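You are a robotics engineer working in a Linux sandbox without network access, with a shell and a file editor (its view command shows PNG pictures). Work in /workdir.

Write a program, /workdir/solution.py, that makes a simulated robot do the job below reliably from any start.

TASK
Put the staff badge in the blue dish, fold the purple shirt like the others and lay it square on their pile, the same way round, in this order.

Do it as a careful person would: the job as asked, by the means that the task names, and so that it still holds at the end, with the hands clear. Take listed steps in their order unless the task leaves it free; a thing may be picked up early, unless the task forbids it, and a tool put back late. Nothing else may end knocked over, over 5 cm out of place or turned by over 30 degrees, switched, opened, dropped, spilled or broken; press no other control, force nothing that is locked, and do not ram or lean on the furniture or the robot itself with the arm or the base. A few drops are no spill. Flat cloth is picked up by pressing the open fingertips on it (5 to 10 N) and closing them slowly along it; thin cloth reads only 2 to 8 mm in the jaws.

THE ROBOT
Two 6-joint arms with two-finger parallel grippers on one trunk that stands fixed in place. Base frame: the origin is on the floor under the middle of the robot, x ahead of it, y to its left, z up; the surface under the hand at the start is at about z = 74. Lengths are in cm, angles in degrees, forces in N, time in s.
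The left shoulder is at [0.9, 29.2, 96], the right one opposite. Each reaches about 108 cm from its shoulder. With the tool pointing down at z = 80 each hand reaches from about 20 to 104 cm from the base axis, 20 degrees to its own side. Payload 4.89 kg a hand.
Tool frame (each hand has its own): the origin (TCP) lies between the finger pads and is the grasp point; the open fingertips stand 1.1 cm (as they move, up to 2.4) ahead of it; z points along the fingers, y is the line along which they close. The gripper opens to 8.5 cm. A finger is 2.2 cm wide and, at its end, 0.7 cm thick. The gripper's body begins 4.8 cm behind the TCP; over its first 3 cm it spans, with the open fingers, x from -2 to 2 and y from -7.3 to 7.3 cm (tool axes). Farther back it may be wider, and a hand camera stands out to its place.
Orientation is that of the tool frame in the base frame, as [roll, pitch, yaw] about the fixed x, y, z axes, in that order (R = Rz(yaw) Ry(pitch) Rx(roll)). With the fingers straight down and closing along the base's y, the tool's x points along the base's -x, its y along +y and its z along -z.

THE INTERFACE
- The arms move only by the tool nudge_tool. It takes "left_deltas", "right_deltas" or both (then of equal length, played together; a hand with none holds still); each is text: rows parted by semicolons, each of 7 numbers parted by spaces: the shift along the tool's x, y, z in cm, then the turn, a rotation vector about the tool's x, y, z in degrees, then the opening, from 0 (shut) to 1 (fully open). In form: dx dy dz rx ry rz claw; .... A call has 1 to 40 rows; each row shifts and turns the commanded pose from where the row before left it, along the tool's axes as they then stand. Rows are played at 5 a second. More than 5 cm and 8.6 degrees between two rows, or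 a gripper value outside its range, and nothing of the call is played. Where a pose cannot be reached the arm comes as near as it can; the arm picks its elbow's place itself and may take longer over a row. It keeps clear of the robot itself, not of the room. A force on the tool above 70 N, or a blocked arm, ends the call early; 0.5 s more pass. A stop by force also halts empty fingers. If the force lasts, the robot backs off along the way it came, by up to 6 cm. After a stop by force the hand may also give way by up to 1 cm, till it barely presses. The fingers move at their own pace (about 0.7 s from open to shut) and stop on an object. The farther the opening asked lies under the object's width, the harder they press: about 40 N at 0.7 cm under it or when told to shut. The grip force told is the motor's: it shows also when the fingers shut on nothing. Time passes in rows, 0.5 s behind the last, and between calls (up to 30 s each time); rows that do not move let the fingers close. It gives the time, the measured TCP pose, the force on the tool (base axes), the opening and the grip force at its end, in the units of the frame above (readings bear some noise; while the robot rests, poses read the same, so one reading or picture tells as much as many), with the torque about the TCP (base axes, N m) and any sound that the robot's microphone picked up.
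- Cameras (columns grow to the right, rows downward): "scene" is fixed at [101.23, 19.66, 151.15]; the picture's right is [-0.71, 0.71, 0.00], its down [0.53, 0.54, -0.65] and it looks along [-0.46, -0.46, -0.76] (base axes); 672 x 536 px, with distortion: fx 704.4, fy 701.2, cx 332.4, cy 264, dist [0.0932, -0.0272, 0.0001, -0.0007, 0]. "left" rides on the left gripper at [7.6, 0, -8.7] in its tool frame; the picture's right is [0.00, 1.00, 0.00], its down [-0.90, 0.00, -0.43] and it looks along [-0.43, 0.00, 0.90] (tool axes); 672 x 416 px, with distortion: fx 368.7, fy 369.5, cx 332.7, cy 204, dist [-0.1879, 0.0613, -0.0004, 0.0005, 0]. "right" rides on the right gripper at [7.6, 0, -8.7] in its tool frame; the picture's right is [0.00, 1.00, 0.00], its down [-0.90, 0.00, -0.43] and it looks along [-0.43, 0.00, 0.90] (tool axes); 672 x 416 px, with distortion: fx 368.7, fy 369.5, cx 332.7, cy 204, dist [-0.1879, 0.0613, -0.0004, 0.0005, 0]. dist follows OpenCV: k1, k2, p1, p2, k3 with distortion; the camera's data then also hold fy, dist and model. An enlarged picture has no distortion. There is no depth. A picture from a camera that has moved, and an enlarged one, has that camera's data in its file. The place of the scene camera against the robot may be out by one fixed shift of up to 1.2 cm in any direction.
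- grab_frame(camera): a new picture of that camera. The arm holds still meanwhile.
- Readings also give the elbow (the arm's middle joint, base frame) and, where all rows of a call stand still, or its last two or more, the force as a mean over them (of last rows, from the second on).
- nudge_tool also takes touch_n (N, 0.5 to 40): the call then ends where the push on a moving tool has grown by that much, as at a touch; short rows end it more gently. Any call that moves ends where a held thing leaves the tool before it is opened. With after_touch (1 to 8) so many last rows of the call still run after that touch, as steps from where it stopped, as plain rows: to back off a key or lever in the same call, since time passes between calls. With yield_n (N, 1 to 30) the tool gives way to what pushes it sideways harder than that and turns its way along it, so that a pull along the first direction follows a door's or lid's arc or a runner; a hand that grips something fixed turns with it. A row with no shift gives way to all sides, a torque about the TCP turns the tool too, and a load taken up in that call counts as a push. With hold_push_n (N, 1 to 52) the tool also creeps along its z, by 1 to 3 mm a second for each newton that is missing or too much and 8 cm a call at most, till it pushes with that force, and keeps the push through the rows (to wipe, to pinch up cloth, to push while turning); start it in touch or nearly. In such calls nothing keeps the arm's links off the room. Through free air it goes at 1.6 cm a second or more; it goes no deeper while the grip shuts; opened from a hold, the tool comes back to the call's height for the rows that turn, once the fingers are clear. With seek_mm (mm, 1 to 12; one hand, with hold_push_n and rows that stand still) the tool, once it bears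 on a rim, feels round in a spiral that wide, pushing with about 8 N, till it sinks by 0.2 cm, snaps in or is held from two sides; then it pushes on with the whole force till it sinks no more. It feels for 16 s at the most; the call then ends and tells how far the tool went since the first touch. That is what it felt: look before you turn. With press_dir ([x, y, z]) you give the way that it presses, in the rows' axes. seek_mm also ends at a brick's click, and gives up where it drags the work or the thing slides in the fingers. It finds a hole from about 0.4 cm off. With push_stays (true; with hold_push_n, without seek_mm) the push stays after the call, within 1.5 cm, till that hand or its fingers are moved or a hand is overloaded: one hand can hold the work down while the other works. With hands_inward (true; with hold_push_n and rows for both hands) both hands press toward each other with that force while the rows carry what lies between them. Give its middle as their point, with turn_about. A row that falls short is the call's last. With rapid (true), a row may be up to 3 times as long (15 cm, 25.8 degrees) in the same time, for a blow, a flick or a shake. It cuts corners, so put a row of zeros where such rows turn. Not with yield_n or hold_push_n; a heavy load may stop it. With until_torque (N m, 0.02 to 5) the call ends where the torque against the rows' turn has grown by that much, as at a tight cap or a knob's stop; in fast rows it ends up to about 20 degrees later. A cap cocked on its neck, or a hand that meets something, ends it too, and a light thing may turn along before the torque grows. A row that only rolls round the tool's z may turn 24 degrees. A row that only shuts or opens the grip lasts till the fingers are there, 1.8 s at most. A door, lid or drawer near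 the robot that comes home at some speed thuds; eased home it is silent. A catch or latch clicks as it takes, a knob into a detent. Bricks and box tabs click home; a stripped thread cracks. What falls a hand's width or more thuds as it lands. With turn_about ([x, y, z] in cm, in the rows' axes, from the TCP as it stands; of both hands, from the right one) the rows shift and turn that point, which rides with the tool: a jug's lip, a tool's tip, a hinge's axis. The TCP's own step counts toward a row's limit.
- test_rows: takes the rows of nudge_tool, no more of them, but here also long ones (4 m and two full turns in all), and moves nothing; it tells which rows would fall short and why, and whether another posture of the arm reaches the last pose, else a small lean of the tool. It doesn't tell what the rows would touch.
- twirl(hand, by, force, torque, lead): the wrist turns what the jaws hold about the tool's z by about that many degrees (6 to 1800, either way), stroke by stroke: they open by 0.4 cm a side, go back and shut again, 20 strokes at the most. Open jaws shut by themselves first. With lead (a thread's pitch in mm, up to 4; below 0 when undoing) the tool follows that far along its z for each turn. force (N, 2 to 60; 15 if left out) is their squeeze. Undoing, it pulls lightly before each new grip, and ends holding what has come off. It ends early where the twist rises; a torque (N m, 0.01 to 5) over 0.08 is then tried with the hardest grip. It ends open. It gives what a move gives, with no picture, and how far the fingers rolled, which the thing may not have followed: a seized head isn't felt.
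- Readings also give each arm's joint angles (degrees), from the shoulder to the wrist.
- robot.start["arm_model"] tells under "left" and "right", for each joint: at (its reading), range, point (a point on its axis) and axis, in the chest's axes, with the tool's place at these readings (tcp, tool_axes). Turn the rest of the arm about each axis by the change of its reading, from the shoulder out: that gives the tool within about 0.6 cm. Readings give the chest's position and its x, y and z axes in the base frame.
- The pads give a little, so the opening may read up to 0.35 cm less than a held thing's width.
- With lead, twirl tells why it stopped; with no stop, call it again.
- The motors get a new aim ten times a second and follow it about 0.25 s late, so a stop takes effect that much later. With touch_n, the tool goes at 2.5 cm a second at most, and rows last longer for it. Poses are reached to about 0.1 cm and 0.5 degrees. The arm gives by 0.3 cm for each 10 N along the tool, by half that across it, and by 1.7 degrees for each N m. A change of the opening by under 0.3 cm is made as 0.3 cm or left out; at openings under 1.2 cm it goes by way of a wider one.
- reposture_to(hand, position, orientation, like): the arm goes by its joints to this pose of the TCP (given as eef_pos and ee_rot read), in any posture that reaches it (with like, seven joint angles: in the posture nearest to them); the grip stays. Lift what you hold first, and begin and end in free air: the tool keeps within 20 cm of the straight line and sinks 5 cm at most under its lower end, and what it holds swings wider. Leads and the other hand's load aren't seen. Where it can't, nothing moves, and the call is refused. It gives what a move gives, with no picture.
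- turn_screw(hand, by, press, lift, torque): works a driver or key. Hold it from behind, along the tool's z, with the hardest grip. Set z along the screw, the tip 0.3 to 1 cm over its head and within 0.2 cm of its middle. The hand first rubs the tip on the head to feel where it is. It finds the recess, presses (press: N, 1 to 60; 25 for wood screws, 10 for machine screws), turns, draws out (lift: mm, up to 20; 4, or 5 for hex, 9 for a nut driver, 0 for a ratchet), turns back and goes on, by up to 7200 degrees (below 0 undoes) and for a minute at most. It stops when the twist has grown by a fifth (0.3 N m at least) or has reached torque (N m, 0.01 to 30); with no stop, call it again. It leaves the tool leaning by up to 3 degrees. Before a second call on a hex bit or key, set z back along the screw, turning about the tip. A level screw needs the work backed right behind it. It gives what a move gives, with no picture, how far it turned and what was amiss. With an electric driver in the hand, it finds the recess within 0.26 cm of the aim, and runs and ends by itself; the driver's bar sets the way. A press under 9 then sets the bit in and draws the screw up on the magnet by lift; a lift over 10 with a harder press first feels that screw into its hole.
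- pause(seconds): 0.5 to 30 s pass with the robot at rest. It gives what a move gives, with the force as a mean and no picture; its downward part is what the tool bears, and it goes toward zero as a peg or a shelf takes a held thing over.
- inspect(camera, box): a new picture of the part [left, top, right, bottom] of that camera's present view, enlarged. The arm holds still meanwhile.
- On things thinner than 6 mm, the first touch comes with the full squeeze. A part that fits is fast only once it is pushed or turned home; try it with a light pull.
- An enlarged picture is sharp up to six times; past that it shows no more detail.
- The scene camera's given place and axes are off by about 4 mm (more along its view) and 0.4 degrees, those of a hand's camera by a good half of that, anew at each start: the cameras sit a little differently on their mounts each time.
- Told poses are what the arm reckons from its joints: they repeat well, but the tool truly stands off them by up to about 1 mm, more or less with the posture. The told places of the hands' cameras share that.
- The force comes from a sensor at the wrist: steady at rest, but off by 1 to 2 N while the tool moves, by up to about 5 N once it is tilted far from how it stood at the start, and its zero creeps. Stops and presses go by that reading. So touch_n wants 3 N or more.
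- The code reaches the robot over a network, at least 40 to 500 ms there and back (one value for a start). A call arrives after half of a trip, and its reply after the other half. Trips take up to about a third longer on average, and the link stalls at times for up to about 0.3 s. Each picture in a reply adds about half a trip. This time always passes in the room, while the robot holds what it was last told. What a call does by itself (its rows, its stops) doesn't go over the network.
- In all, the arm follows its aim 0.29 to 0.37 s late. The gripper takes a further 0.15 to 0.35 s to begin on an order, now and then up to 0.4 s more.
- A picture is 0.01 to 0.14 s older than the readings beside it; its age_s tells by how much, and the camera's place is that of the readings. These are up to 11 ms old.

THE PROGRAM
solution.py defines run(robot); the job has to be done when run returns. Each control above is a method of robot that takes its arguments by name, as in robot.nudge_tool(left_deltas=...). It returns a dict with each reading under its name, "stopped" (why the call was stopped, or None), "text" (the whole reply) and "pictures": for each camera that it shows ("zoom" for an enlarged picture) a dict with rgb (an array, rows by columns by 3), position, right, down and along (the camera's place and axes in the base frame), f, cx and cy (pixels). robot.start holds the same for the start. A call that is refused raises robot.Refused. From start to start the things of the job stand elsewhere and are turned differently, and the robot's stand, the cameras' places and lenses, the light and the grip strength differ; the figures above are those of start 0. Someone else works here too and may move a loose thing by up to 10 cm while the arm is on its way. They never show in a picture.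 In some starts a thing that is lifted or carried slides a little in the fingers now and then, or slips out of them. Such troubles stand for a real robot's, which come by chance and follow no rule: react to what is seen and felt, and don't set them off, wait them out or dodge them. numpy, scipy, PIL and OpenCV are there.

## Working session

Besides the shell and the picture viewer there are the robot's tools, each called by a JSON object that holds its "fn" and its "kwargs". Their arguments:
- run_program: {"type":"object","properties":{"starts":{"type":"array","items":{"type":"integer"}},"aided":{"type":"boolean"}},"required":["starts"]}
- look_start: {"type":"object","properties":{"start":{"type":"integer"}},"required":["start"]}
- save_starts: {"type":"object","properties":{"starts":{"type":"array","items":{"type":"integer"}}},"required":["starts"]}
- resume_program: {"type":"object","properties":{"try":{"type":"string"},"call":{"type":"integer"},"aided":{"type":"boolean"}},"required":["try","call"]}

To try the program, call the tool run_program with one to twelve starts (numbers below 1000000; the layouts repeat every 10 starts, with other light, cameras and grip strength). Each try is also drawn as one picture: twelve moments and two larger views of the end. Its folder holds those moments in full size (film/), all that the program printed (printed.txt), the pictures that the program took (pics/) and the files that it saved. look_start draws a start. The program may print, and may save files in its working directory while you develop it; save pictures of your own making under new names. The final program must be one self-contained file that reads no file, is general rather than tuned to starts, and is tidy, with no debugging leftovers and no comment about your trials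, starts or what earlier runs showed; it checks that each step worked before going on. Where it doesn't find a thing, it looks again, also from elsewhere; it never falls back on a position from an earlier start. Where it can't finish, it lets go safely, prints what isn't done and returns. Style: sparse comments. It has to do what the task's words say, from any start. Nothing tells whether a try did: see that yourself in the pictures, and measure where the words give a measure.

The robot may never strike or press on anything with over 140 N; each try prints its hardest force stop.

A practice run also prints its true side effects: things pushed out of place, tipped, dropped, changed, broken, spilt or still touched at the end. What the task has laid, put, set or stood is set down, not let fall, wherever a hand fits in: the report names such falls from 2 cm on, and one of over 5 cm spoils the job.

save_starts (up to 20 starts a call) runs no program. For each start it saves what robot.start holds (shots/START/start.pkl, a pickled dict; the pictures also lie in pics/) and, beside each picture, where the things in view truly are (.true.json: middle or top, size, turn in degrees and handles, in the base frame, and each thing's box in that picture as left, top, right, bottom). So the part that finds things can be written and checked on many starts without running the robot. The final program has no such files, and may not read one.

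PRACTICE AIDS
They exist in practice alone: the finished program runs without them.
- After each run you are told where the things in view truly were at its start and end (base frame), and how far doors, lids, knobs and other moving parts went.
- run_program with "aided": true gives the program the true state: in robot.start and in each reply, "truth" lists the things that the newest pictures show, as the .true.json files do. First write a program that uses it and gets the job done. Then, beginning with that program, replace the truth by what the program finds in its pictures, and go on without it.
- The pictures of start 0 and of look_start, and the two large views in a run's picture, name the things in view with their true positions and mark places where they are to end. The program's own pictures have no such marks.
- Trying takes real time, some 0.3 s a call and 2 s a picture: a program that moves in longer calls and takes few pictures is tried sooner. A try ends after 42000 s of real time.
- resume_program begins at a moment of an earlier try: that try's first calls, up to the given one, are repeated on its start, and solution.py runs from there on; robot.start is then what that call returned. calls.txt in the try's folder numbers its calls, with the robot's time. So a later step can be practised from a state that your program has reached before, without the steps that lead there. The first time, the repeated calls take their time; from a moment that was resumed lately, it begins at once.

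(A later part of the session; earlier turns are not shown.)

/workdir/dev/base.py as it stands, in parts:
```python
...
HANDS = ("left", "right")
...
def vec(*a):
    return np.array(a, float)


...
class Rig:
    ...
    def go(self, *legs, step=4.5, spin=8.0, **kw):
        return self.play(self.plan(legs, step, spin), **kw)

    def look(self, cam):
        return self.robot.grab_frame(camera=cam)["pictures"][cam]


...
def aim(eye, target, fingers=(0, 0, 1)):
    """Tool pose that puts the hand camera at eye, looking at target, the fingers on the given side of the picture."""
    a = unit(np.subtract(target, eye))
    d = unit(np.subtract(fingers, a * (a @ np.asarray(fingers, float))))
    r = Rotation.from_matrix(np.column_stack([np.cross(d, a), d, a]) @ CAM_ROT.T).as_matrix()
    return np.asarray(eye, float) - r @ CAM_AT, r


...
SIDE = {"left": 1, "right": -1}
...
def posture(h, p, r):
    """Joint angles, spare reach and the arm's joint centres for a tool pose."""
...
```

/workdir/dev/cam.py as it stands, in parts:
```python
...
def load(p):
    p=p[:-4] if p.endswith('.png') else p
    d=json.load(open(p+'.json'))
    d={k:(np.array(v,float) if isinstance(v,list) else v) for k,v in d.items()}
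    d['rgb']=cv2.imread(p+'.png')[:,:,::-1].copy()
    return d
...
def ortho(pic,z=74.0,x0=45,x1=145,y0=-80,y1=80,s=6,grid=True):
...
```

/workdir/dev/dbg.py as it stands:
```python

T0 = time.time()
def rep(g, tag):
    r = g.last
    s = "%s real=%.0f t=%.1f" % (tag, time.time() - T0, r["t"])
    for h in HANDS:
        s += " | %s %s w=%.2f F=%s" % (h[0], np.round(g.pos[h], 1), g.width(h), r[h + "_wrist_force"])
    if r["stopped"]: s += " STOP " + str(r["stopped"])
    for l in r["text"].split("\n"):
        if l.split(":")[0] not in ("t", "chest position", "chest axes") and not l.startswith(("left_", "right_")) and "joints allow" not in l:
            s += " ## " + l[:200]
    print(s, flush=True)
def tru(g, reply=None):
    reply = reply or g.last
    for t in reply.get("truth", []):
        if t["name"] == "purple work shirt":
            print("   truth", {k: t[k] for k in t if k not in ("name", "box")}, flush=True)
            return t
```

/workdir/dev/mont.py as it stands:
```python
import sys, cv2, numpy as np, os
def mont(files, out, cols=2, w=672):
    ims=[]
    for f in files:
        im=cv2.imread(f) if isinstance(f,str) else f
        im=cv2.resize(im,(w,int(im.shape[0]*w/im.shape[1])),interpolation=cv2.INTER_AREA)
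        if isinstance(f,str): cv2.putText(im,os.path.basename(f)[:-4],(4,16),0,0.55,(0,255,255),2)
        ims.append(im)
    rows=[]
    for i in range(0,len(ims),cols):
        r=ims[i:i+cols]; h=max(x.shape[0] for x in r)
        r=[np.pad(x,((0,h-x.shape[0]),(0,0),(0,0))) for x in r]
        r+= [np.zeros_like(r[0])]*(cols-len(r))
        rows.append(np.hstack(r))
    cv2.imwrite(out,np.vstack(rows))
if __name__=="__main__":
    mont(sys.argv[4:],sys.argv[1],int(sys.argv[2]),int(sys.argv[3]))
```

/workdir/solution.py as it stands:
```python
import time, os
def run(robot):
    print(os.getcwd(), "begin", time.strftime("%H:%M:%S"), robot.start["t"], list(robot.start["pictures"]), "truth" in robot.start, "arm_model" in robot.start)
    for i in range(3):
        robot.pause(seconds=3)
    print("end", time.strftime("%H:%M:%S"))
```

View /workdir/tmp/a.png

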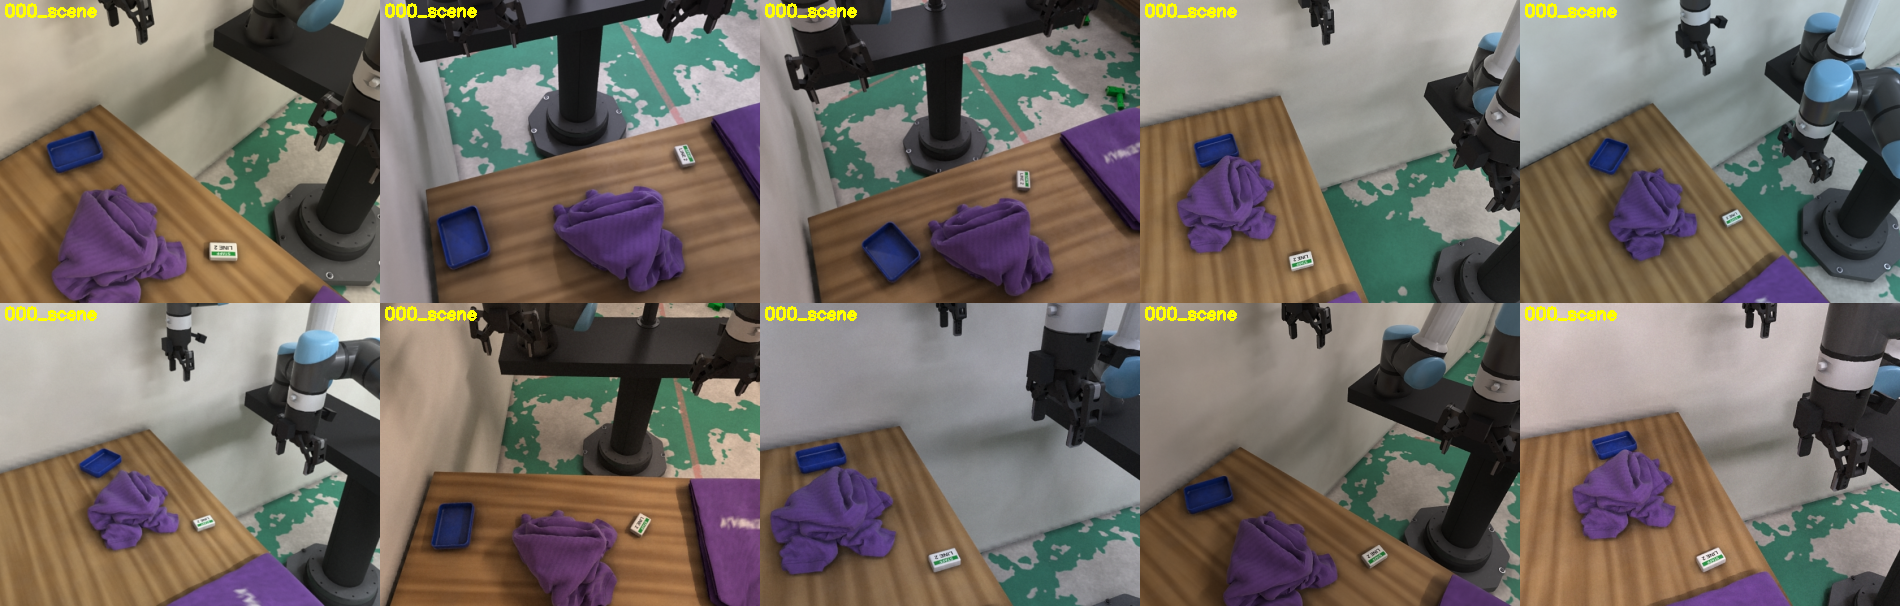

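```bash
cd /workdir; cat > dev/s1.py <<'E'

def run(robot):
    g = Rig(robot)
    g.go({h: aim(vec(52, SIDE[h] * 21, 136), vec(88, SIDE[h] * 21, 74), (1, 0, 0)) for h in HANDS}); rep(g, "s1")
    g.look("left"); g.look("right")
    g.go({"left": aim(vec(68, 24, 132), vec(86, 24, 74), (1, 0, 0)), "right": aim(vec(68, -20, 124), vec(84, -20, 74), (1, 0, 0))}); rep(g, "s2")
    g.look("left"); g.look("right")
E
python3 - <<'E'
import runpy,numpy as np
m=runpy.run_path('/workdir/dev/base.py'); globals().update(m)
for h,e,t in (("left",(52,21,136),(88,21,74)),("right",(52,-21,136),(88,-21,74)),("left",(68,24,132),(86,24,74)),("right",(68,-20,124),(84,-20,74))):
    p,r=aim(vec(*e),vec(*t),(1,0,0)); k=posture(h,p,r); print(h,p.round(1),round(k['spare'],1),k['q'].round(),k['wrist'].round(),k['elbow'].round())
E
cat dev/base.py dev/dbg.py dev/s1.py > solution.py
```

```text
left [ 60.3  21.  127.9] 10.6 [ 8. 11. 59. 74. 91.  8.] [ 50.  36. 151.] [ 14.  41. 138.]
right [ 60.3 -21.  127.9] 10.6 [ 8. 11. 59. 74. 91.  8.] [ 50. -36. 151.] [ 14. -41. 138.]
left [ 74.3  24.  122.3] 0.3 [ 4. 46. 10. 48. 89.  4.] [ 69.  38. 148.] [ 36.  40. 126.]
right [ 74.4 -20.  114.4] 4.4 [ 7. 38. 38. 68. 89.  7.] [ 69. -34. 140.] [ 32. -39. 130.]
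```

```bash
cd /workdir; sed -i 's/vec(68, 24, 132)/vec(67, 24, 128)/' dev/s1.py; cat dev/base.py dev/dbg.py dev/s1.py > solution.py
```

```text
(no output)
```

{"fn": "run_program", "kwargs": {"starts": [0,1,2,3,4,5,6,7,8,9], "aided": true}}

```text
start 0: the program ran to its end; ended at 5 s after 6 calls; force stops 0; side effects: none; picture: runs/010_start0/film.png
truly, at the start (base frame, cm): staff badge middle [69.8, -3.2, 74.8], turned -46.0 degrees; dish top [75.6, -47.1, 74.4], turned -110.0 degrees; purple work shirt middle [84.8, -19.8, 77.7], its own corners (two of the hem, then the upper outer ends) [[75.0, -23.8, 74.2], [84.3, -16.5, 74.3], [75.7, -8.5, 74.1], [80.0, -25.5, 74.1]], the middle of its top edge [95.5, -9.6, 74.2], 14% lying open; blue dish middle [75.6, -47.1, 75.2], turned -110.0 degrees; folded purple shirt middle [79.7, 28.9, 76.9], turned -89.0 degrees; folded purple shirt middle [81.5, 28.2, 74.9], turned -91.0 degrees
truly, at the end (base frame, cm): staff badge middle [69.8, -3.2, 74.8], turned -46.0 degrees; dish top [75.6, -47.1, 74.4], turned -110.0 degrees; purple work shirt middle [84.8, -19.8, 77.7], its own corners (two of the hem, then the upper outer ends) [[75.0, -23.8, 74.2], [84.3, -16.5, 74.3], [75.7, -8.5, 74.1], [80.0, -25.5, 74.1]], the middle of its top edge [95.5, -9.6, 74.2], 14% lying open; folded purple shirt middle [79.7, 28.9, 76.9], turned -89.0 degrees; folded purple shirt middle [81.5, 28.2, 74.9], turned -91.0 degrees
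s1 real=6 t=2.4 | l [ 60.3  21.  127.9] w=8.51 F=[0.4, -0.1, -0.3] | r [ 60.3 -21.  127.9] w=8.51 F=[-0.1, 0.1, 0.4]
s2 real=13 t=4.6 | l [ 73.6  24.  118.6] w=8.51 F=[0.0, 0.9, 0.5] | r [ 74.3 -20.  114.5] w=8.51 F=[0.6, 0.4, -1.2]

start 1: the program ran to its end; ended at 4 s after 6 calls; force stops 0; side effects: none; picture: runs/010_start1/film.png
truly, at the start (base frame, cm): staff badge middle [70.0, 4.0, 74.8], turned -5.0 degrees; dish top [75.1, -51.5, 74.4], turned -85.0 degrees; purple work shirt middle [84.8, -19.8, 77.7], its own corners (two of the hem, then the upper outer ends) [[75.0, -23.8, 74.2], [84.3, -16.5, 74.3], [75.7, -8.5, 74.1], [80.0, -25.5, 74.1]], the middle of its top edge [95.5, -9.6, 74.2], 14% lying open; blue dish middle [75.1, -51.5, 75.2], turned -85.0 degrees; folded purple shirt middle [79.7, 28.9, 76.9], turned -89.0 degrees; folded purple shirt middle [81.5, 28.2, 74.9], turned -91.0 degrees
truly, at the end (base frame, cm): staff badge middle [70.0, 4.0, 74.8], turned -5.0 degrees; dish top [75.1, -51.5, 74.4], turned -85.0 degrees; purple work shirt middle [84.8, -19.8, 77.7], its own corners (two of the hem, then the upper outer ends) [[75.0, -23.8, 74.2], [84.3, -16.5, 74.3], [75.7, -8.5, 74.1], [80.0, -25.5, 74.1]], the middle of its top edge [95.5, -9.6, 74.2], 14% lying open; folded purple shirt middle [79.7, 28.9, 76.9], turned -89.0 degrees; folded purple shirt middle [81.5, 28.2, 74.9], turned -91.0 degrees
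s1 real=7 t=2.2 | l [ 60.3  21.  127.9] w=8.51 F=[0.2, 0.1, -0.6] | r [ 60.3 -21.  127.9] w=8.51 F=[0.6, -0.8, -0.2]
s2 real=15 t=4.2 | l [ 73.6  24.  118.5] w=8.51 F=[0.1, -0.4, 0.0] | r [ 74.4 -19.9 114.4] w=8.51 F=[0.8, -0.6, -0.1]

start 2: the program ran to its end; ended at 6 s after 6 calls; force stops 0; side effects: none; picture: runs/010_start2/film.png
truly, at the start (base frame, cm): staff badge middle [76.8, -7.5, 74.8], turned -28.0 degrees; dish top [82.4, -46.5, 74.4], turned -69.0 degrees; purple work shirt middle [89.8, -24.8, 77.7], its own corners (two of the hem, then the upper outer ends) [[80.0, -28.8, 74.2], [89.3, -21.5, 74.3], [80.7, -13.5, 74.1], [85.0, -30.5, 74.1]], the middle of its top edge [100.5, -14.6, 74.2], 14% lying open; blue dish middle [82.4, -46.5, 75.2], turned -69.0 degrees; folded purple shirt middle [84.7, 23.9, 76.9], turned -89.0 degrees; folded purple shirt middle [86.5, 23.2, 74.9], turned -91.0 degrees
truly, at the end (base frame, cm): staff badge middle [76.8, -7.5, 74.8], turned -28.0 degrees; dish top [82.4, -46.5, 74.4], turned -69.0 degrees; purple work shirt middle [89.8, -24.8, 77.7], its own corners (two of the hem, then the upper outer ends) [[80.0, -28.8, 74.2], [89.3, -21.5, 74.3], [80.7, -13.5, 74.1], [85.0, -30.5, 74.1]], the middle of its top edge [100.5, -14.6, 74.2], 14% lying open; folded purple shirt middle [84.7, 23.9, 76.9], turned -89.0 degrees
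s1 real=7 t=2.3 | l [ 60.3  21.  127.9] w=8.53 F=[-0.3, -0.2, -0.3] | r [ 60.3 -21.  128. ] w=8.53 F=[-0.3, 0.2, -0.4]
s2 real=16 t=5.3 | l [ 73.6  24.  118.7] w=8.53 F=[0.6, 0.1, -0.4] | r [ 74.4 -19.9 114.4] w=8.53 F=[0.0, 0.7, -0.3]

start 3: the program ran to its end; ended at 6 s after 6 calls; force stops 0; side effects: none; picture: runs/010_start3/film.png
truly, at the start (base frame, cm): staff badge middle [76.8, -11.8, 74.8], turned -6.0 degrees; dish top [90.5, -54.2, 74.4], turned -88.0 degrees; purple work shirt middle [89.8, -34.8, 77.7], its own corners (two of the hem, then the upper outer ends) [[80.0, -38.8, 74.2], [89.3, -31.5, 74.3], [80.7, -23.5, 74.1], [85.0, -40.5, 74.1]], the middle of its top edge [100.5, -24.6, 74.2], 14% lying open
truly, at the end (base frame, cm): staff badge middle [76.8, -11.8, 74.8], turned -6.0 degrees; dish top [90.5, -54.2, 74.4], turned -88.0 degrees; purple work shirt middle [89.8, -34.8, 77.7], its own corners (two of the hem, then the upper outer ends) [[80.0, -38.8, 74.2], [89.3, -31.5, 74.3], [80.7, -23.5, 74.1], [85.0, -40.5, 74.1]], the middle of its top edge [100.5, -24.6, 74.2], 14% lying open; folded purple shirt middle [84.7, 13.9, 76.9], turned -89.0 degrees
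s1 real=8 t=2.7 | l [ 60.2  21.  128. ] w=8.51 F=[0.4, -0.4, 0.1] | r [ 60.2 -21.  128. ] w=8.51 F=[-0.2, 0.3, 0.6]
s2 real=17 t=5.6 | l [ 73.6  24.  118.6] w=8.51 F=[0.6, -0.1, 0.5] | r [ 74.3 -19.9 114.4] w=8.51 F=[0.6, -0.6, -1.1]

start 4: the program ran to its end; ended at 5 s after 6 calls; force stops 0; side effects: none; picture: runs/010_start4/film.png
truly, at the start (base frame, cm): staff badge middle [66.2, -13.0, 74.8], turned -9.0 degrees; dish top [85.0, -55.2, 74.4], turned -58.0 degrees; purple work shirt middle [84.8, -29.8, 77.7], its own corners (two of the hem, then the upper outer ends) [[75.0, -33.8, 74.2], [84.3, -26.5, 74.3], [75.7, -18.5, 74.1], [80.0, -35.5, 74.1]], the middle of its top edge [95.5, -19.6, 74.2], 14% lying open; folded purple shirt middle [79.7, 18.9, 76.9], turned -89.0 degrees
truly, at the end (base frame, cm): staff badge middle [66.2, -13.0, 74.8], turned -9.0 degrees; dish top [85.0, -55.2, 74.4], turned -58.0 degrees; purple work shirt middle [84.8, -29.8, 77.7], its own corners (two of the hem, then the upper outer ends) [[75.0, -33.8, 74.2], [84.3, -26.5, 74.3], [75.7, -18.5, 74.1], [80.0, -35.5, 74.1]], the middle of its top edge [95.5, -19.6, 74.2], 14% lying open; folded purple shirt middle [79.7, 18.9, 76.9], turned -89.0 degrees; folded purple shirt middle [81.5, 18.2, 74.9], turned -91.0 degrees
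s1 real=4 t=2.3 | l [ 60.2  21.  128. ] w=8.53 F=[0.2, 1.0, -0.8] | r [ 60.4 -21.  127.9] w=8.53 F=[-0.6, 0.0, -0.8]
s2 real=13 t=5.0 | l [ 73.5  23.9 118.6] w=8.53 F=[0.3, 0.4, -0.3] | r [ 74.2 -19.8 114.4] w=8.53 F=[0.1, -0.7, -0.1]

start 5: the program ran to its end; ended at 6 s after 6 calls; force stops 0; side effects: none; picture: runs/010_start5/film.png
truly, at the start (base frame, cm): staff badge middle [69.8, -4.0, 74.8], turned -6.0 degrees; dish top [84.7, -45.4, 74.4], turned -66.0 degrees; purple work shirt middle [84.8, -19.8, 77.7], its own corners (two of the hem, then the upper outer ends) [[75.0, -23.8, 74.2], [84.3, -16.5, 74.3], [75.7, -8.5, 74.1], [80.0, -25.5, 74.1]], the middle of its top edge [95.5, -9.6, 74.2], 14% lying open; folded purple shirt middle [79.7, 28.9, 76.9], turned -89.0 degrees; folded purple shirt middle [81.5, 28.2, 74.9], turned -91.0 degrees; blue dish middle [84.7, -45.4, 75.2], turned -66.0 degrees
truly, at the end (base frame, cm): staff badge middle [69.8, -4.0, 74.8], turned -6.0 degrees; dish top [84.7, -45.4, 74.4], turned -66.0 degrees; purple work shirt middle [84.8, -19.8, 77.7], its own corners (two of the hem, then the upper outer ends) [[75.0, -23.8, 74.2], [84.3, -16.5, 74.3], [75.7, -8.5, 74.1], [80.0, -25.5, 74.1]], the middle of its top edge [95.5, -9.6, 74.2], 14% lying open; folded purple shirt middle [79.7, 28.9, 76.9], turned -89.0 degrees; folded purple shirt middle [81.5, 28.2, 74.9], turned -91.0 degrees
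s1 real=8 t=2.6 | l [ 60.2  21.  127.9] w=8.52 F=[-0.7, -0.3, 0.7] | r [ 60.3 -21.  127.9] w=8.52 F=[-0.6, -0.3, -0.1]
s2 real=18 t=5.5 | l [ 73.6  24.  118.5] w=8.52 F=[-0.7, -0.5, -0.4] | r [ 74.4 -19.9 114.4] w=8.52 F=[0.2, 0.2, 0.3]

start 6: the program ran to its end; ended at 4 s after 6 calls; force stops 0; side effects: none; picture: runs/010_start6/film.png
truly, at the start (base frame, cm): staff badge middle [75.8, -9.6, 74.8], turned -33.0 degrees; dish top [77.6, -58.3, 74.4], turned -86.0 degrees; purple work shirt middle [84.8, -29.8, 77.7], its own corners (two of the hem, then the upper outer ends) [[75.0, -33.8, 74.2], [84.3, -26.5, 74.3], [75.7, -18.5, 74.1], [80.0, -35.5, 74.1]], the middle of its top edge [95.5, -19.6, 74.2], 14% lying open; folded purple shirt middle [79.7, 18.9, 76.9], turned -89.0 degrees; folded purple shirt middle [81.5, 18.2, 74.9], turned -91.0 degrees
truly, at the end (base frame, cm): staff badge middle [75.8, -9.6, 74.8], turned -33.0 degrees; dish top [77.6, -58.3, 74.4], turned -86.0 degrees; purple work shirt middle [84.8, -29.8, 77.7], its own corners (two of the hem, then the upper outer ends) [[75.0, -33.8, 74.2], [84.3, -26.5, 74.3], [75.7, -18.5, 74.1], [80.0, -35.5, 74.1]], the middle of its top edge [95.5, -19.6, 74.2], 14% lying open; folded purple shirt middle [79.7, 18.9, 76.9], turned -89.0 degrees; folded purple shirt middle [81.5, 18.2, 74.9], turned -91.0 degrees
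s1 real=5 t=2.1 | l [ 60.3  21.  127.9] w=8.50 F=[-0.5, -0.2, -0.5] | r [ 60.3 -21.  128. ] w=8.50 F=[-1.0, -0.4, -0.6]
s2 real=12 t=4.3 | l [ 73.7  24.1 118.6] w=8.50 F=[-0.1, -0.7, 0.3] | r [ 74.4 -20.  114.3] w=8.50 F=[0.1, -0.1, 0.1]

start 7: the program ran to its end; ended at 8 s after 6 calls; force stops 0; side effects: none; picture: runs/010_start7/film.png
truly, at the start (base frame, cm): staff badge middle [72.7, -4.9, 74.8], turned -2.0 degrees; dish top [90.7, -51.1, 74.4], turned -86.0 degrees; purple work shirt middle [89.8, -24.8, 77.7], its own corners (two of the hem, then the upper outer ends) [[80.0, -28.8, 74.2], [89.3, -21.5, 74.3], [80.7, -13.5, 74.1], [85.0, -30.5, 74.1]], the middle of its top edge [100.5, -14.6, 74.2], 14% lying open
truly, at the end (base frame, cm): staff badge middle [72.7, -4.9, 74.8], turned -2.0 degrees; dish top [90.7, -51.1, 74.4], turned -86.0 degrees; purple work shirt middle [89.8, -24.8, 77.7], its own corners (two of the hem, then the upper outer ends) [[80.0, -28.8, 74.2], [89.3, -21.5, 74.3], [80.7, -13.5, 74.1], [85.0, -30.5, 74.1]], the middle of its top edge [100.5, -14.6, 74.2], 14% lying open; folded purple shirt middle [84.7, 23.9, 76.9], turned -89.0 degrees
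s1 real=7 t=2.7 | l [ 60.2  21.  127.9] w=8.51 F=[0.0, -0.7, -0.3] | r [ 60.2 -21.  127.9] w=8.51 F=[0.0, 0.1, 0.4]
s2 real=18 t=6.1 | l [ 73.7  24.  118.7] w=8.51 F=[0.4, 1.0, 0.5] | r [ 74.4 -19.9 114.4] w=8.51 F=[0.4, 0.7, 0.8]

start 8: the program ran to its end; ended at 8 s after 6 calls; force stops 0; side effects: none; picture: runs/010_start8/film.png
truly, at the start (base frame, cm): staff badge middle [68.3, -11.7, 74.8], turned -20.0 degrees; dish top [80.0, -58.9, 74.4], turned -119.0 degrees; purple work shirt middle [84.8, -29.8, 77.7], its own corners (two of the hem, then the upper outer ends) [[75.0, -33.8, 74.2], [84.3, -26.5, 74.3], [75.7, -18.5, 74.1], [80.0, -35.5, 74.1]], the middle of its top edge [95.5, -19.6, 74.2], 14% lying open; folded purple shirt middle [79.7, 18.9, 76.9], turned -89.0 degrees; folded purple shirt middle [81.5, 18.2, 74.9], turned -91.0 degrees
truly, at the end (base frame, cm): staff badge middle [68.3, -11.7, 74.8], turned -20.0 degrees; dish top [80.0, -58.9, 74.4], turned -119.0 degrees; purple work shirt middle [84.8, -29.8, 77.7], its own corners (two of the hem, then the upper outer ends) [[75.0, -33.8, 74.2], [84.3, -26.5, 74.3], [75.7, -18.5, 74.1], [80.0, -35.5, 74.1]], the middle of its top edge [95.5, -19.6, 74.2], 14% lying open; folded purple shirt middle [79.7, 18.9, 76.9], turned -89.0 degrees; folded purple shirt middle [81.5, 18.2, 74.9], turned -91.0 degrees
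s1 real=9 t=3.4 | l [ 60.3  20.9 127.9] w=8.53 F=[-0.7, 0.4, 0.4] | r [ 60.2 -21.1 128. ] w=8.53 F=[0.3, -0.2, -0.3]
s2 real=20 t=7.1 | l [ 73.6  23.9 118.6] w=8.53 F=[-0.6, 0.4, 0.4] | r [ 74.4 -19.9 114.5] w=8.53 F=[0.2, -0.2, 0.5]

start 9: the program ran to its end; ended at 6 s after 6 calls; force stops 0; side effects: none; picture: runs/010_start9/film.png
truly, at the start (base frame, cm): staff badge middle [71.5, -3.0, 74.8], turned 7.0 degrees; dish top [85.1, -52.9, 74.4], turned -81.0 degrees; purple work shirt middle [84.8, -29.8, 77.7], its own corners (two of the hem, then the upper outer ends) [[75.0, -33.8, 74.2], [84.3, -26.5, 74.3], [75.7, -18.5, 74.1], [80.0, -35.5, 74.1]], the middle of its top edge [95.5, -19.6, 74.2], 14% lying open; folded purple shirt middle [79.7, 18.9, 76.9], turned -89.0 degrees; folded purple shirt middle [81.5, 18.2, 74.9], turned -91.0 degrees
truly, at the end (base frame, cm): staff badge middle [71.5, -3.0, 74.8], turned 7.0 degrees; dish top [85.1, -52.9, 74.4], turned -81.0 degrees; purple work shirt middle [84.8, -29.8, 77.7], its own corners (two of the hem, then the upper outer ends) [[75.0, -33.8, 74.2], [84.3, -26.5, 74.3], [75.7, -18.5, 74.1], [80.0, -35.5, 74.1]], the middle of its top edge [95.5, -19.6, 74.2], 14% lying open; folded purple shirt middle [79.7, 18.9, 76.9], turned -89.0 degrees; folded purple shirt middle [81.5, 18.2, 74.9], turned -91.0 degrees
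s1 real=8 t=2.5 | l [ 60.3  21.  127.9] w=8.53 F=[0.0, -0.1, -0.5] | r [ 60.2 -21.  127.9] w=8.53 F=[0.0, -0.5, -0.3]
s2 real=17 t=5.2 | l [ 73.6  24.  118.6] w=8.53 F=[0.2, 0.1, 0.5] | r [ 74.4 -20.1 114.6] w=8.53 F=[0.4, 0.0, -0.2]
```

```bash
cd /workdir/dev; ls ../runs/010_start0/pics; python3 mont.py ../tmp/a.png 4 480 $(for n in 0 3 4 7; do P=../runs/010_start$n/pics; echo $P/002_left.png $P/003_right.png $P/005_left.png $P/006_right.png; done)
```

```text
000_left.json
000_left.png
000_right.json
000_right.png
000_scene.json
000_scene.png
002_left.json
002_left.png
003_right.json
003_right.png
005_left.json
005_left.png
006_right.json
006_right.png[ WARN:0@0.070] global loadsave.cpp:275 findDecoder imread_('../runs/010_start3/pics/005_left.png'): can't open/read file: check file path/integrity
Traceback (most recent call last):
  File "/workdir/dev/mont.py", line 17, in <module>
    mont(sys.argv[4:],sys.argv[1],int(sys.argv[2]),int(sys.argv[3]))
    ~~~~^^^^^^^^^^^^^^^^^^^^^^^^^^^^^^^^^^^^^^^^^^^^^^^^^^^^^^^^^^^^
  File "/workdir/dev/mont.py", line 6, in mont
    im=cv2.resize(im,(w,int(im.shape[0]*w/im.shape[1])),interpolation=cv2.INTER_AREA)
                            ^^^^^^^^
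AttributeError: 'NoneType' object has no attribute 'shape'
```

View /workdir/tmp/a.png

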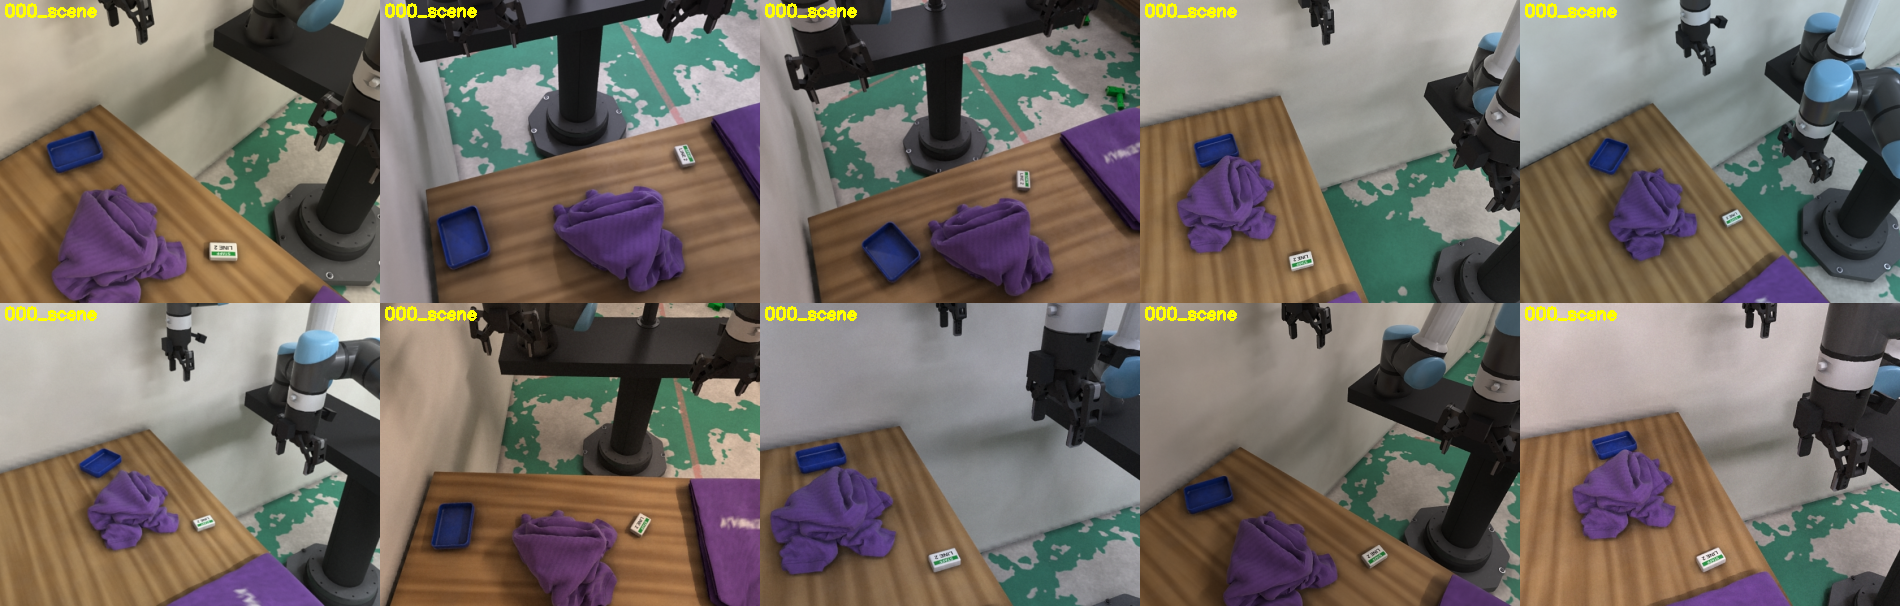

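```bash
cd /workdir/dev; for n in 0 1 2 3 4 5 6 7 8 9; do ls ../runs/010_start$n/pics | grep png | tr '\n' ' '; echo; done; df -h /workdir | tail -1; python3 mont.py ../tmp/a.png 4 480 $(for n in 0 3 4 7; do ls ../runs/010_start$n/pics/*.png | grep -v 000_; done)
```

```text
000_left.png 000_right.png 000_scene.png 002_left.png 003_right.png 005_left.png 006_right.png 
000_left.png 000_right.png 000_scene.png 002_left.png 003_right.png 005_left.png 006_right.png 
000_left.png 000_right.png 000_scene.png 002_left.png 003_right.png 006_left.png 007_right.png 
000_left.png 000_right.png 000_scene.png 002_left.png 003_right.png 006_left.png 007_right.png 
000_left.png 000_right.png 000_scene.png 002_left.png 003_right.png 005_left.png 007_right.png 
000_left.png 000_right.png 000_scene.png 002_left.png 003_right.png 006_left.png 007_right.png 
000_left.png 000_right.png 000_scene.png 002_left.png 003_right.png 005_left.png 006_right.png 
000_left.png 000_right.png 000_scene.png 002_left.png 003_right.png 006_left.png 007_right.png 
000_left.png 000_right.png 000_scene.png 002_left.png 003_right.png 006_left.png 007_right.png 
000_left.png 000_right.png 000_scene.png 002_left.png 003_right.png 006_left.png 007_right.png 
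/dev/vda        252G  1.8G   80G   3% /
```

View /workdir/tmp/a.png

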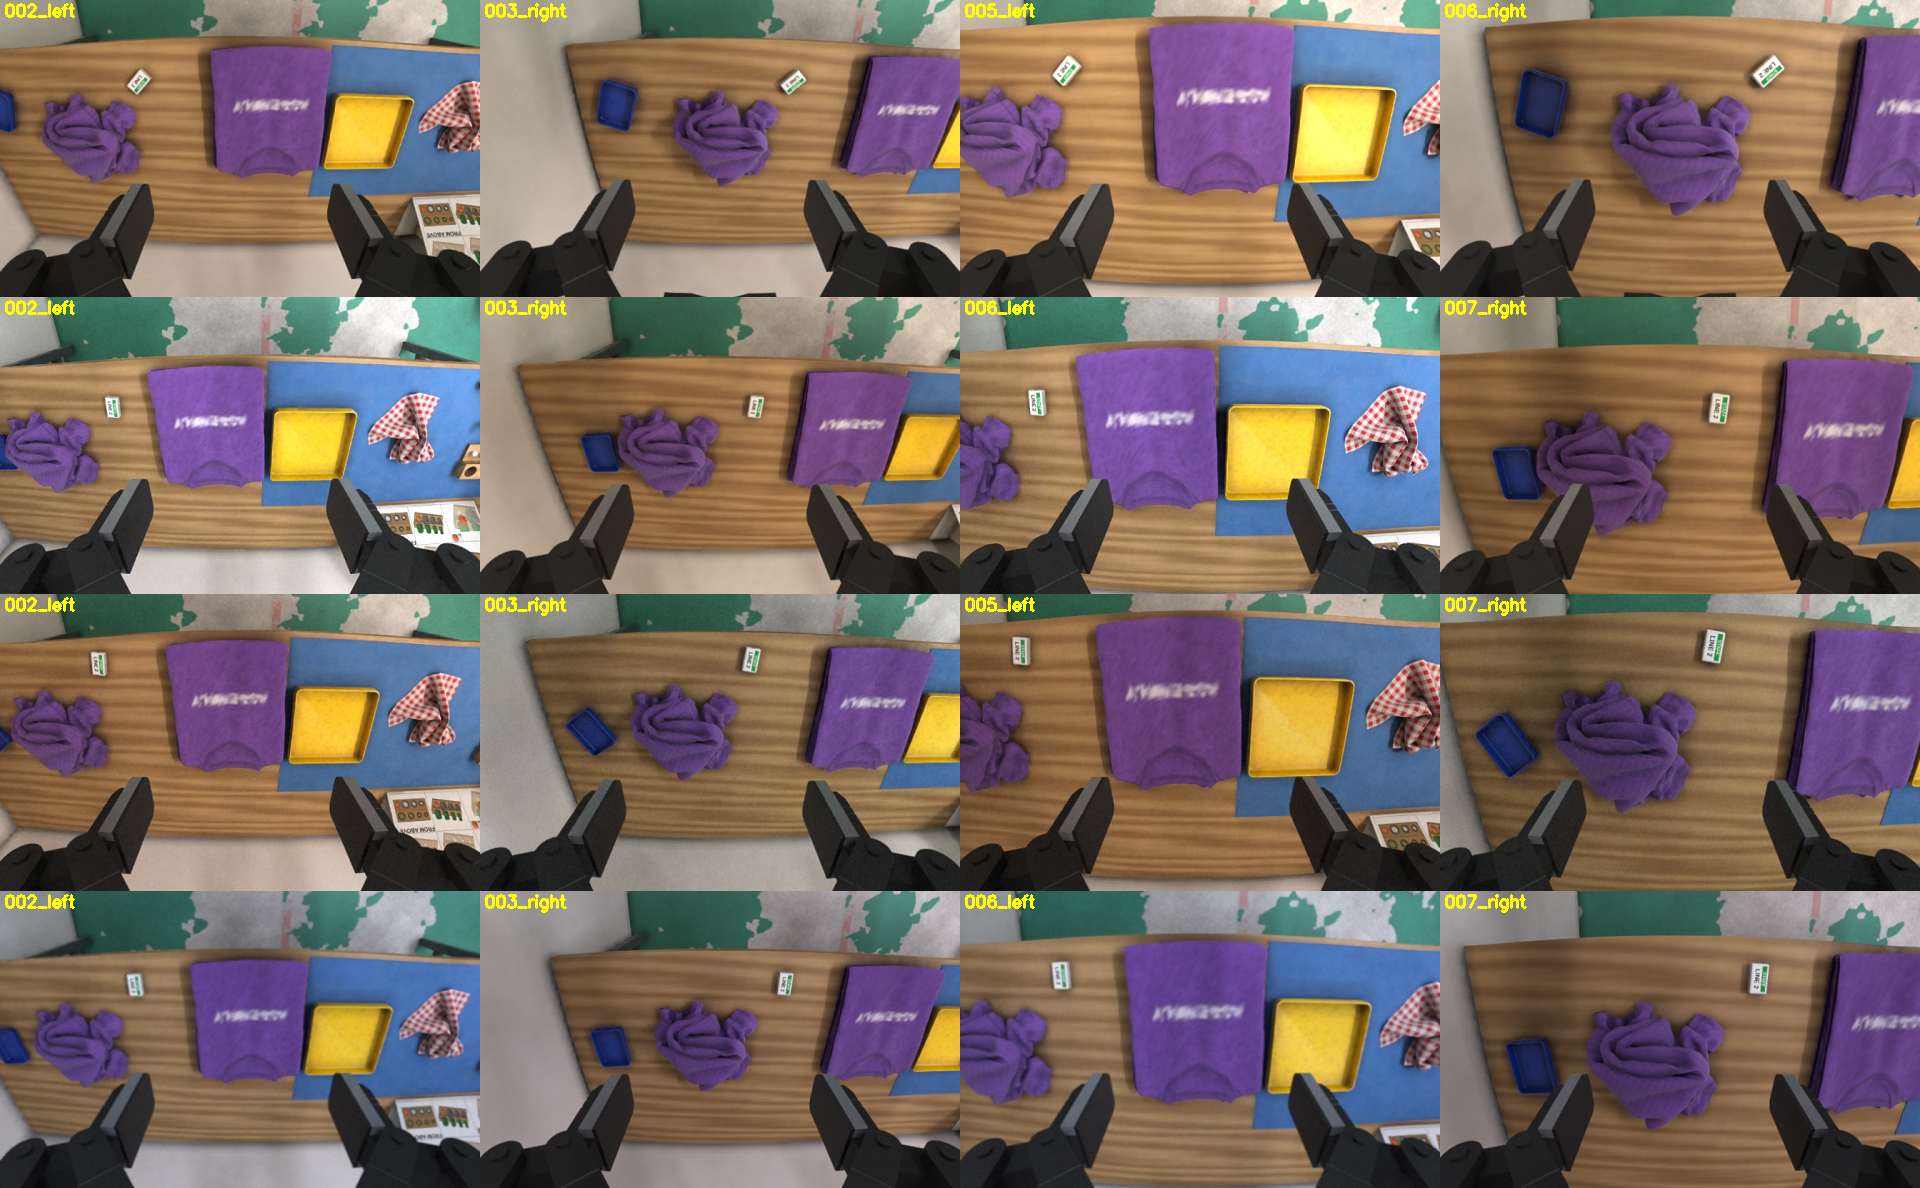

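```bash
cd /workdir/dev; python3 - <<'E'
import cv2,numpy as np
from cam import *
P='../runs/007_start30/pics/'
ims=[ortho(load(P+n),74.5,45,105,-55,25,10)[:,:,::-1] for n in ('058_right','059_left','037_right','038_left')]
cv2.imwrite('../tmp/a.png',np.vstack([np.hstack(ims[:2]),np.hstack(ims[2:])]))
E
grep truth ../runs/007_start30/printed.txt | sed -n '5,8p' | cut -c1-500
```

```text
   truth {'centre': [73.6, -7.4, 112.8], 'corners': [[77.2, 18.1, 93.4], [70.6, 19.4, 95.4], [73.3, -33.5, 93.2], [78.2, -33.9, 92.6]], 'top_z': 142.8, 'own_corners': [[69.9, 12.7, 132.7], [72.1, -28.0, 139.3], [77.2, -33.5, 91.8], [70.8, 15.6, 95.7]], 'lies_open': 0.14, 'neck': [74.2, -4.6, 82.3]}
   truth {'centre': [61.8, -7.4, 92.2], 'corners': [[59.8, 19.4, 74.4], [54.4, 19.2, 76.2], [56.3, -34.2, 71.7], [66.2, -31.7, 120.3]], 'top_z': 122.1, 'own_corners': [[61.9, 12.7, 112.0], [63.8, -28.1, 118.6], [59.0, -32.1, 71.2], [56.2, 15.8, 75.8]], 'lies_open': 0.13, 'neck': [59.1, -5.0, 62.0]}
   truth {'centre': [84.3, -8.1, 78.8], 'corners': [[100.7, 13.8, 92.1], [62.4, 12.7, 74.6], [66.8, -35.0, 74.4], [102.4, -31.7, 94.7]], 'top_z': 96.2, 'own_corners': [[97.7, 12.7, 85.9], [99.8, -28.1, 92.6], [69.2, -30.5, 74.8], [69.7, 10.1, 74.8]], 'lies_open': 0.57, 'neck': [58.1, -6.1, 71.9]}
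   truth {'centre': [80.2, -8.0, 75.1], 'corners': [[91.8, 13.3, 76.1], [62.4, 12.7, 74.6], [66.8, -35.0, 74.4], [91.8, -31.1, 76.0]], 'top_z': 79.3, 'own_corners': [[81.2, 2.9, 75.2], [76.4, -15.7, 75.0], [69.2, -30.5, 74.8], [69.7, 10.1, 74.8]], 'lies_open': 0.5, 'neck': [58.1, -6.0, 71.9]}
```

View /workdir/tmp/a.png

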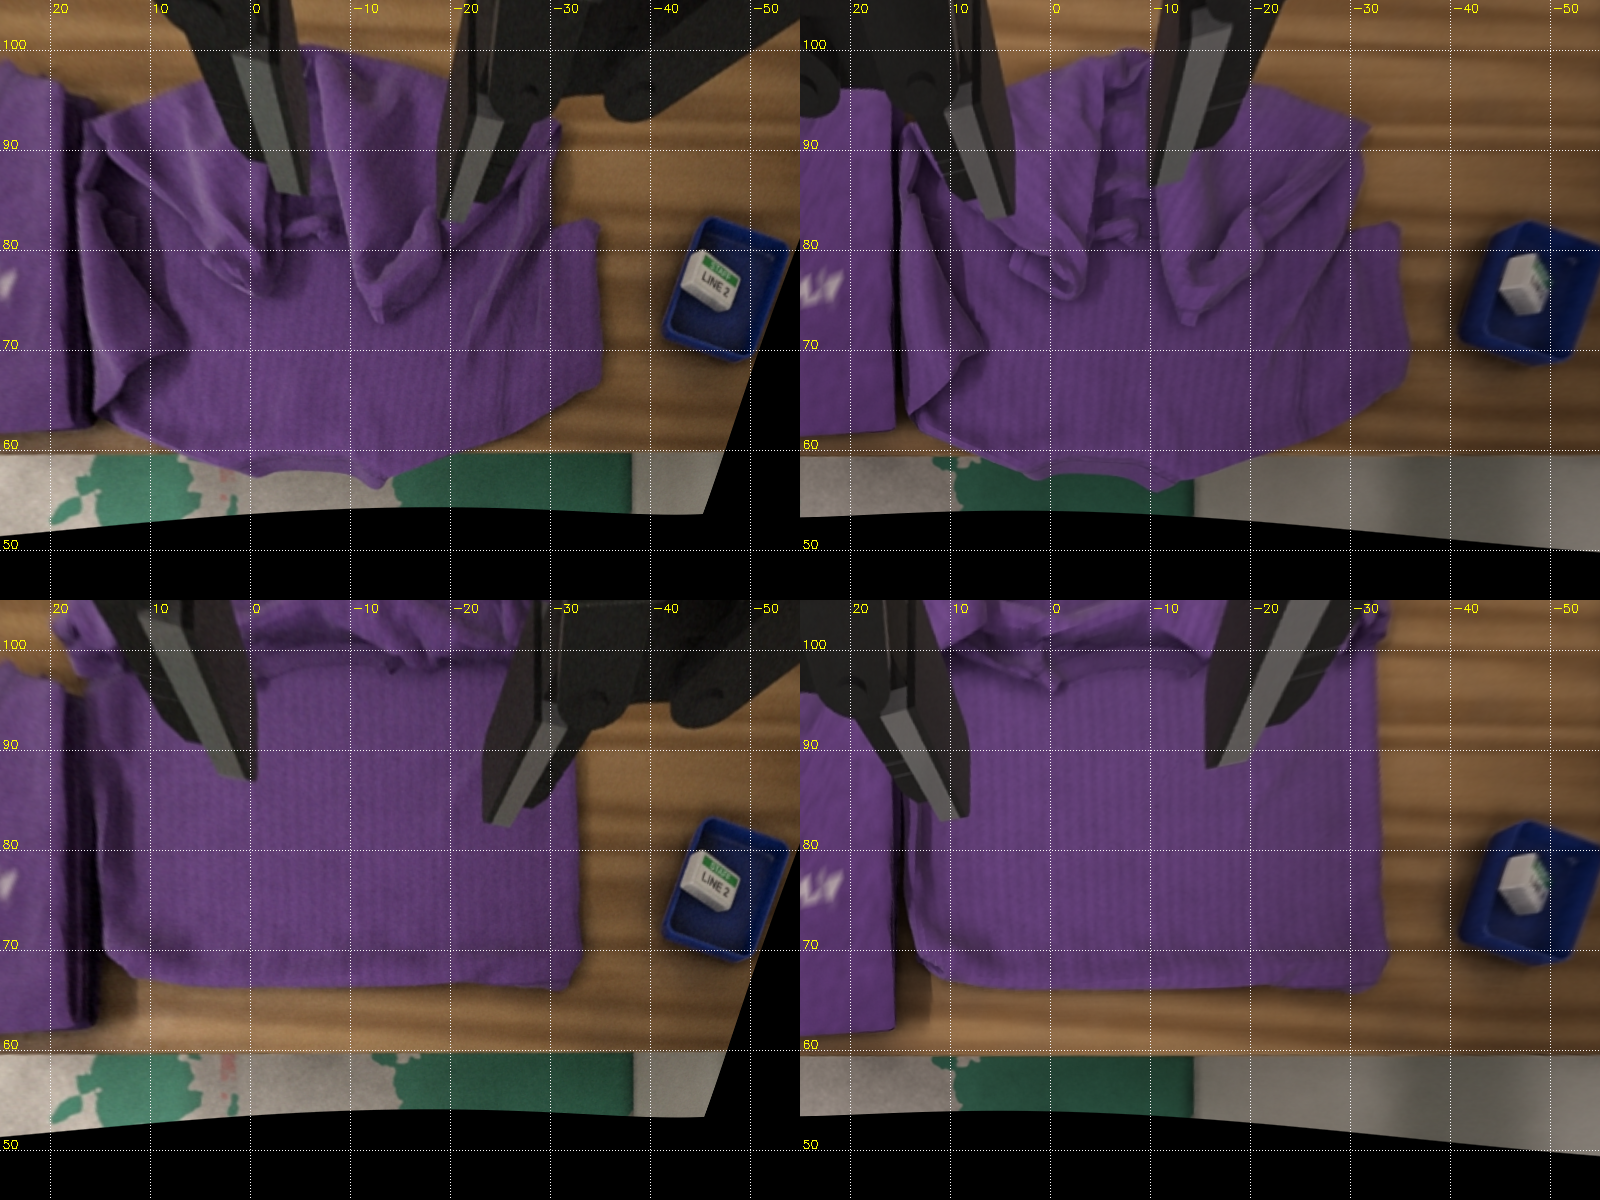

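```bash
cd /workdir/dev; python3 mont.py ../tmp/a.png 5 380 $(for s in 1 5 10 15 21; do ls ../runs/007_start$s/pics/*.png | tail -12 | grep -v right | tail -8 | sed -n '1p;3p;5p;6p;8p'; done); ls ../runs/007_start1/pics/*.png | tail -14
```

```text
../runs/007_start1/pics/033_left.png
../runs/007_start1/pics/034_right.png
../runs/007_start1/pics/039_right.png
../runs/007_start1/pics/044_right.png
../runs/007_start1/pics/045_left.png
../runs/007_start1/pics/048_left.png
../runs/007_start1/pics/049_right.png
../runs/007_start1/pics/054_scene.png
../runs/007_start1/pics/055_left.png
../runs/007_start1/pics/056_right.png
../runs/007_start1/pics/058_scene.png
../runs/007_start1/pics/060_scene.png
../runs/007_start1/pics/065_left.png
../runs/007_start1/pics/066_right.png
```

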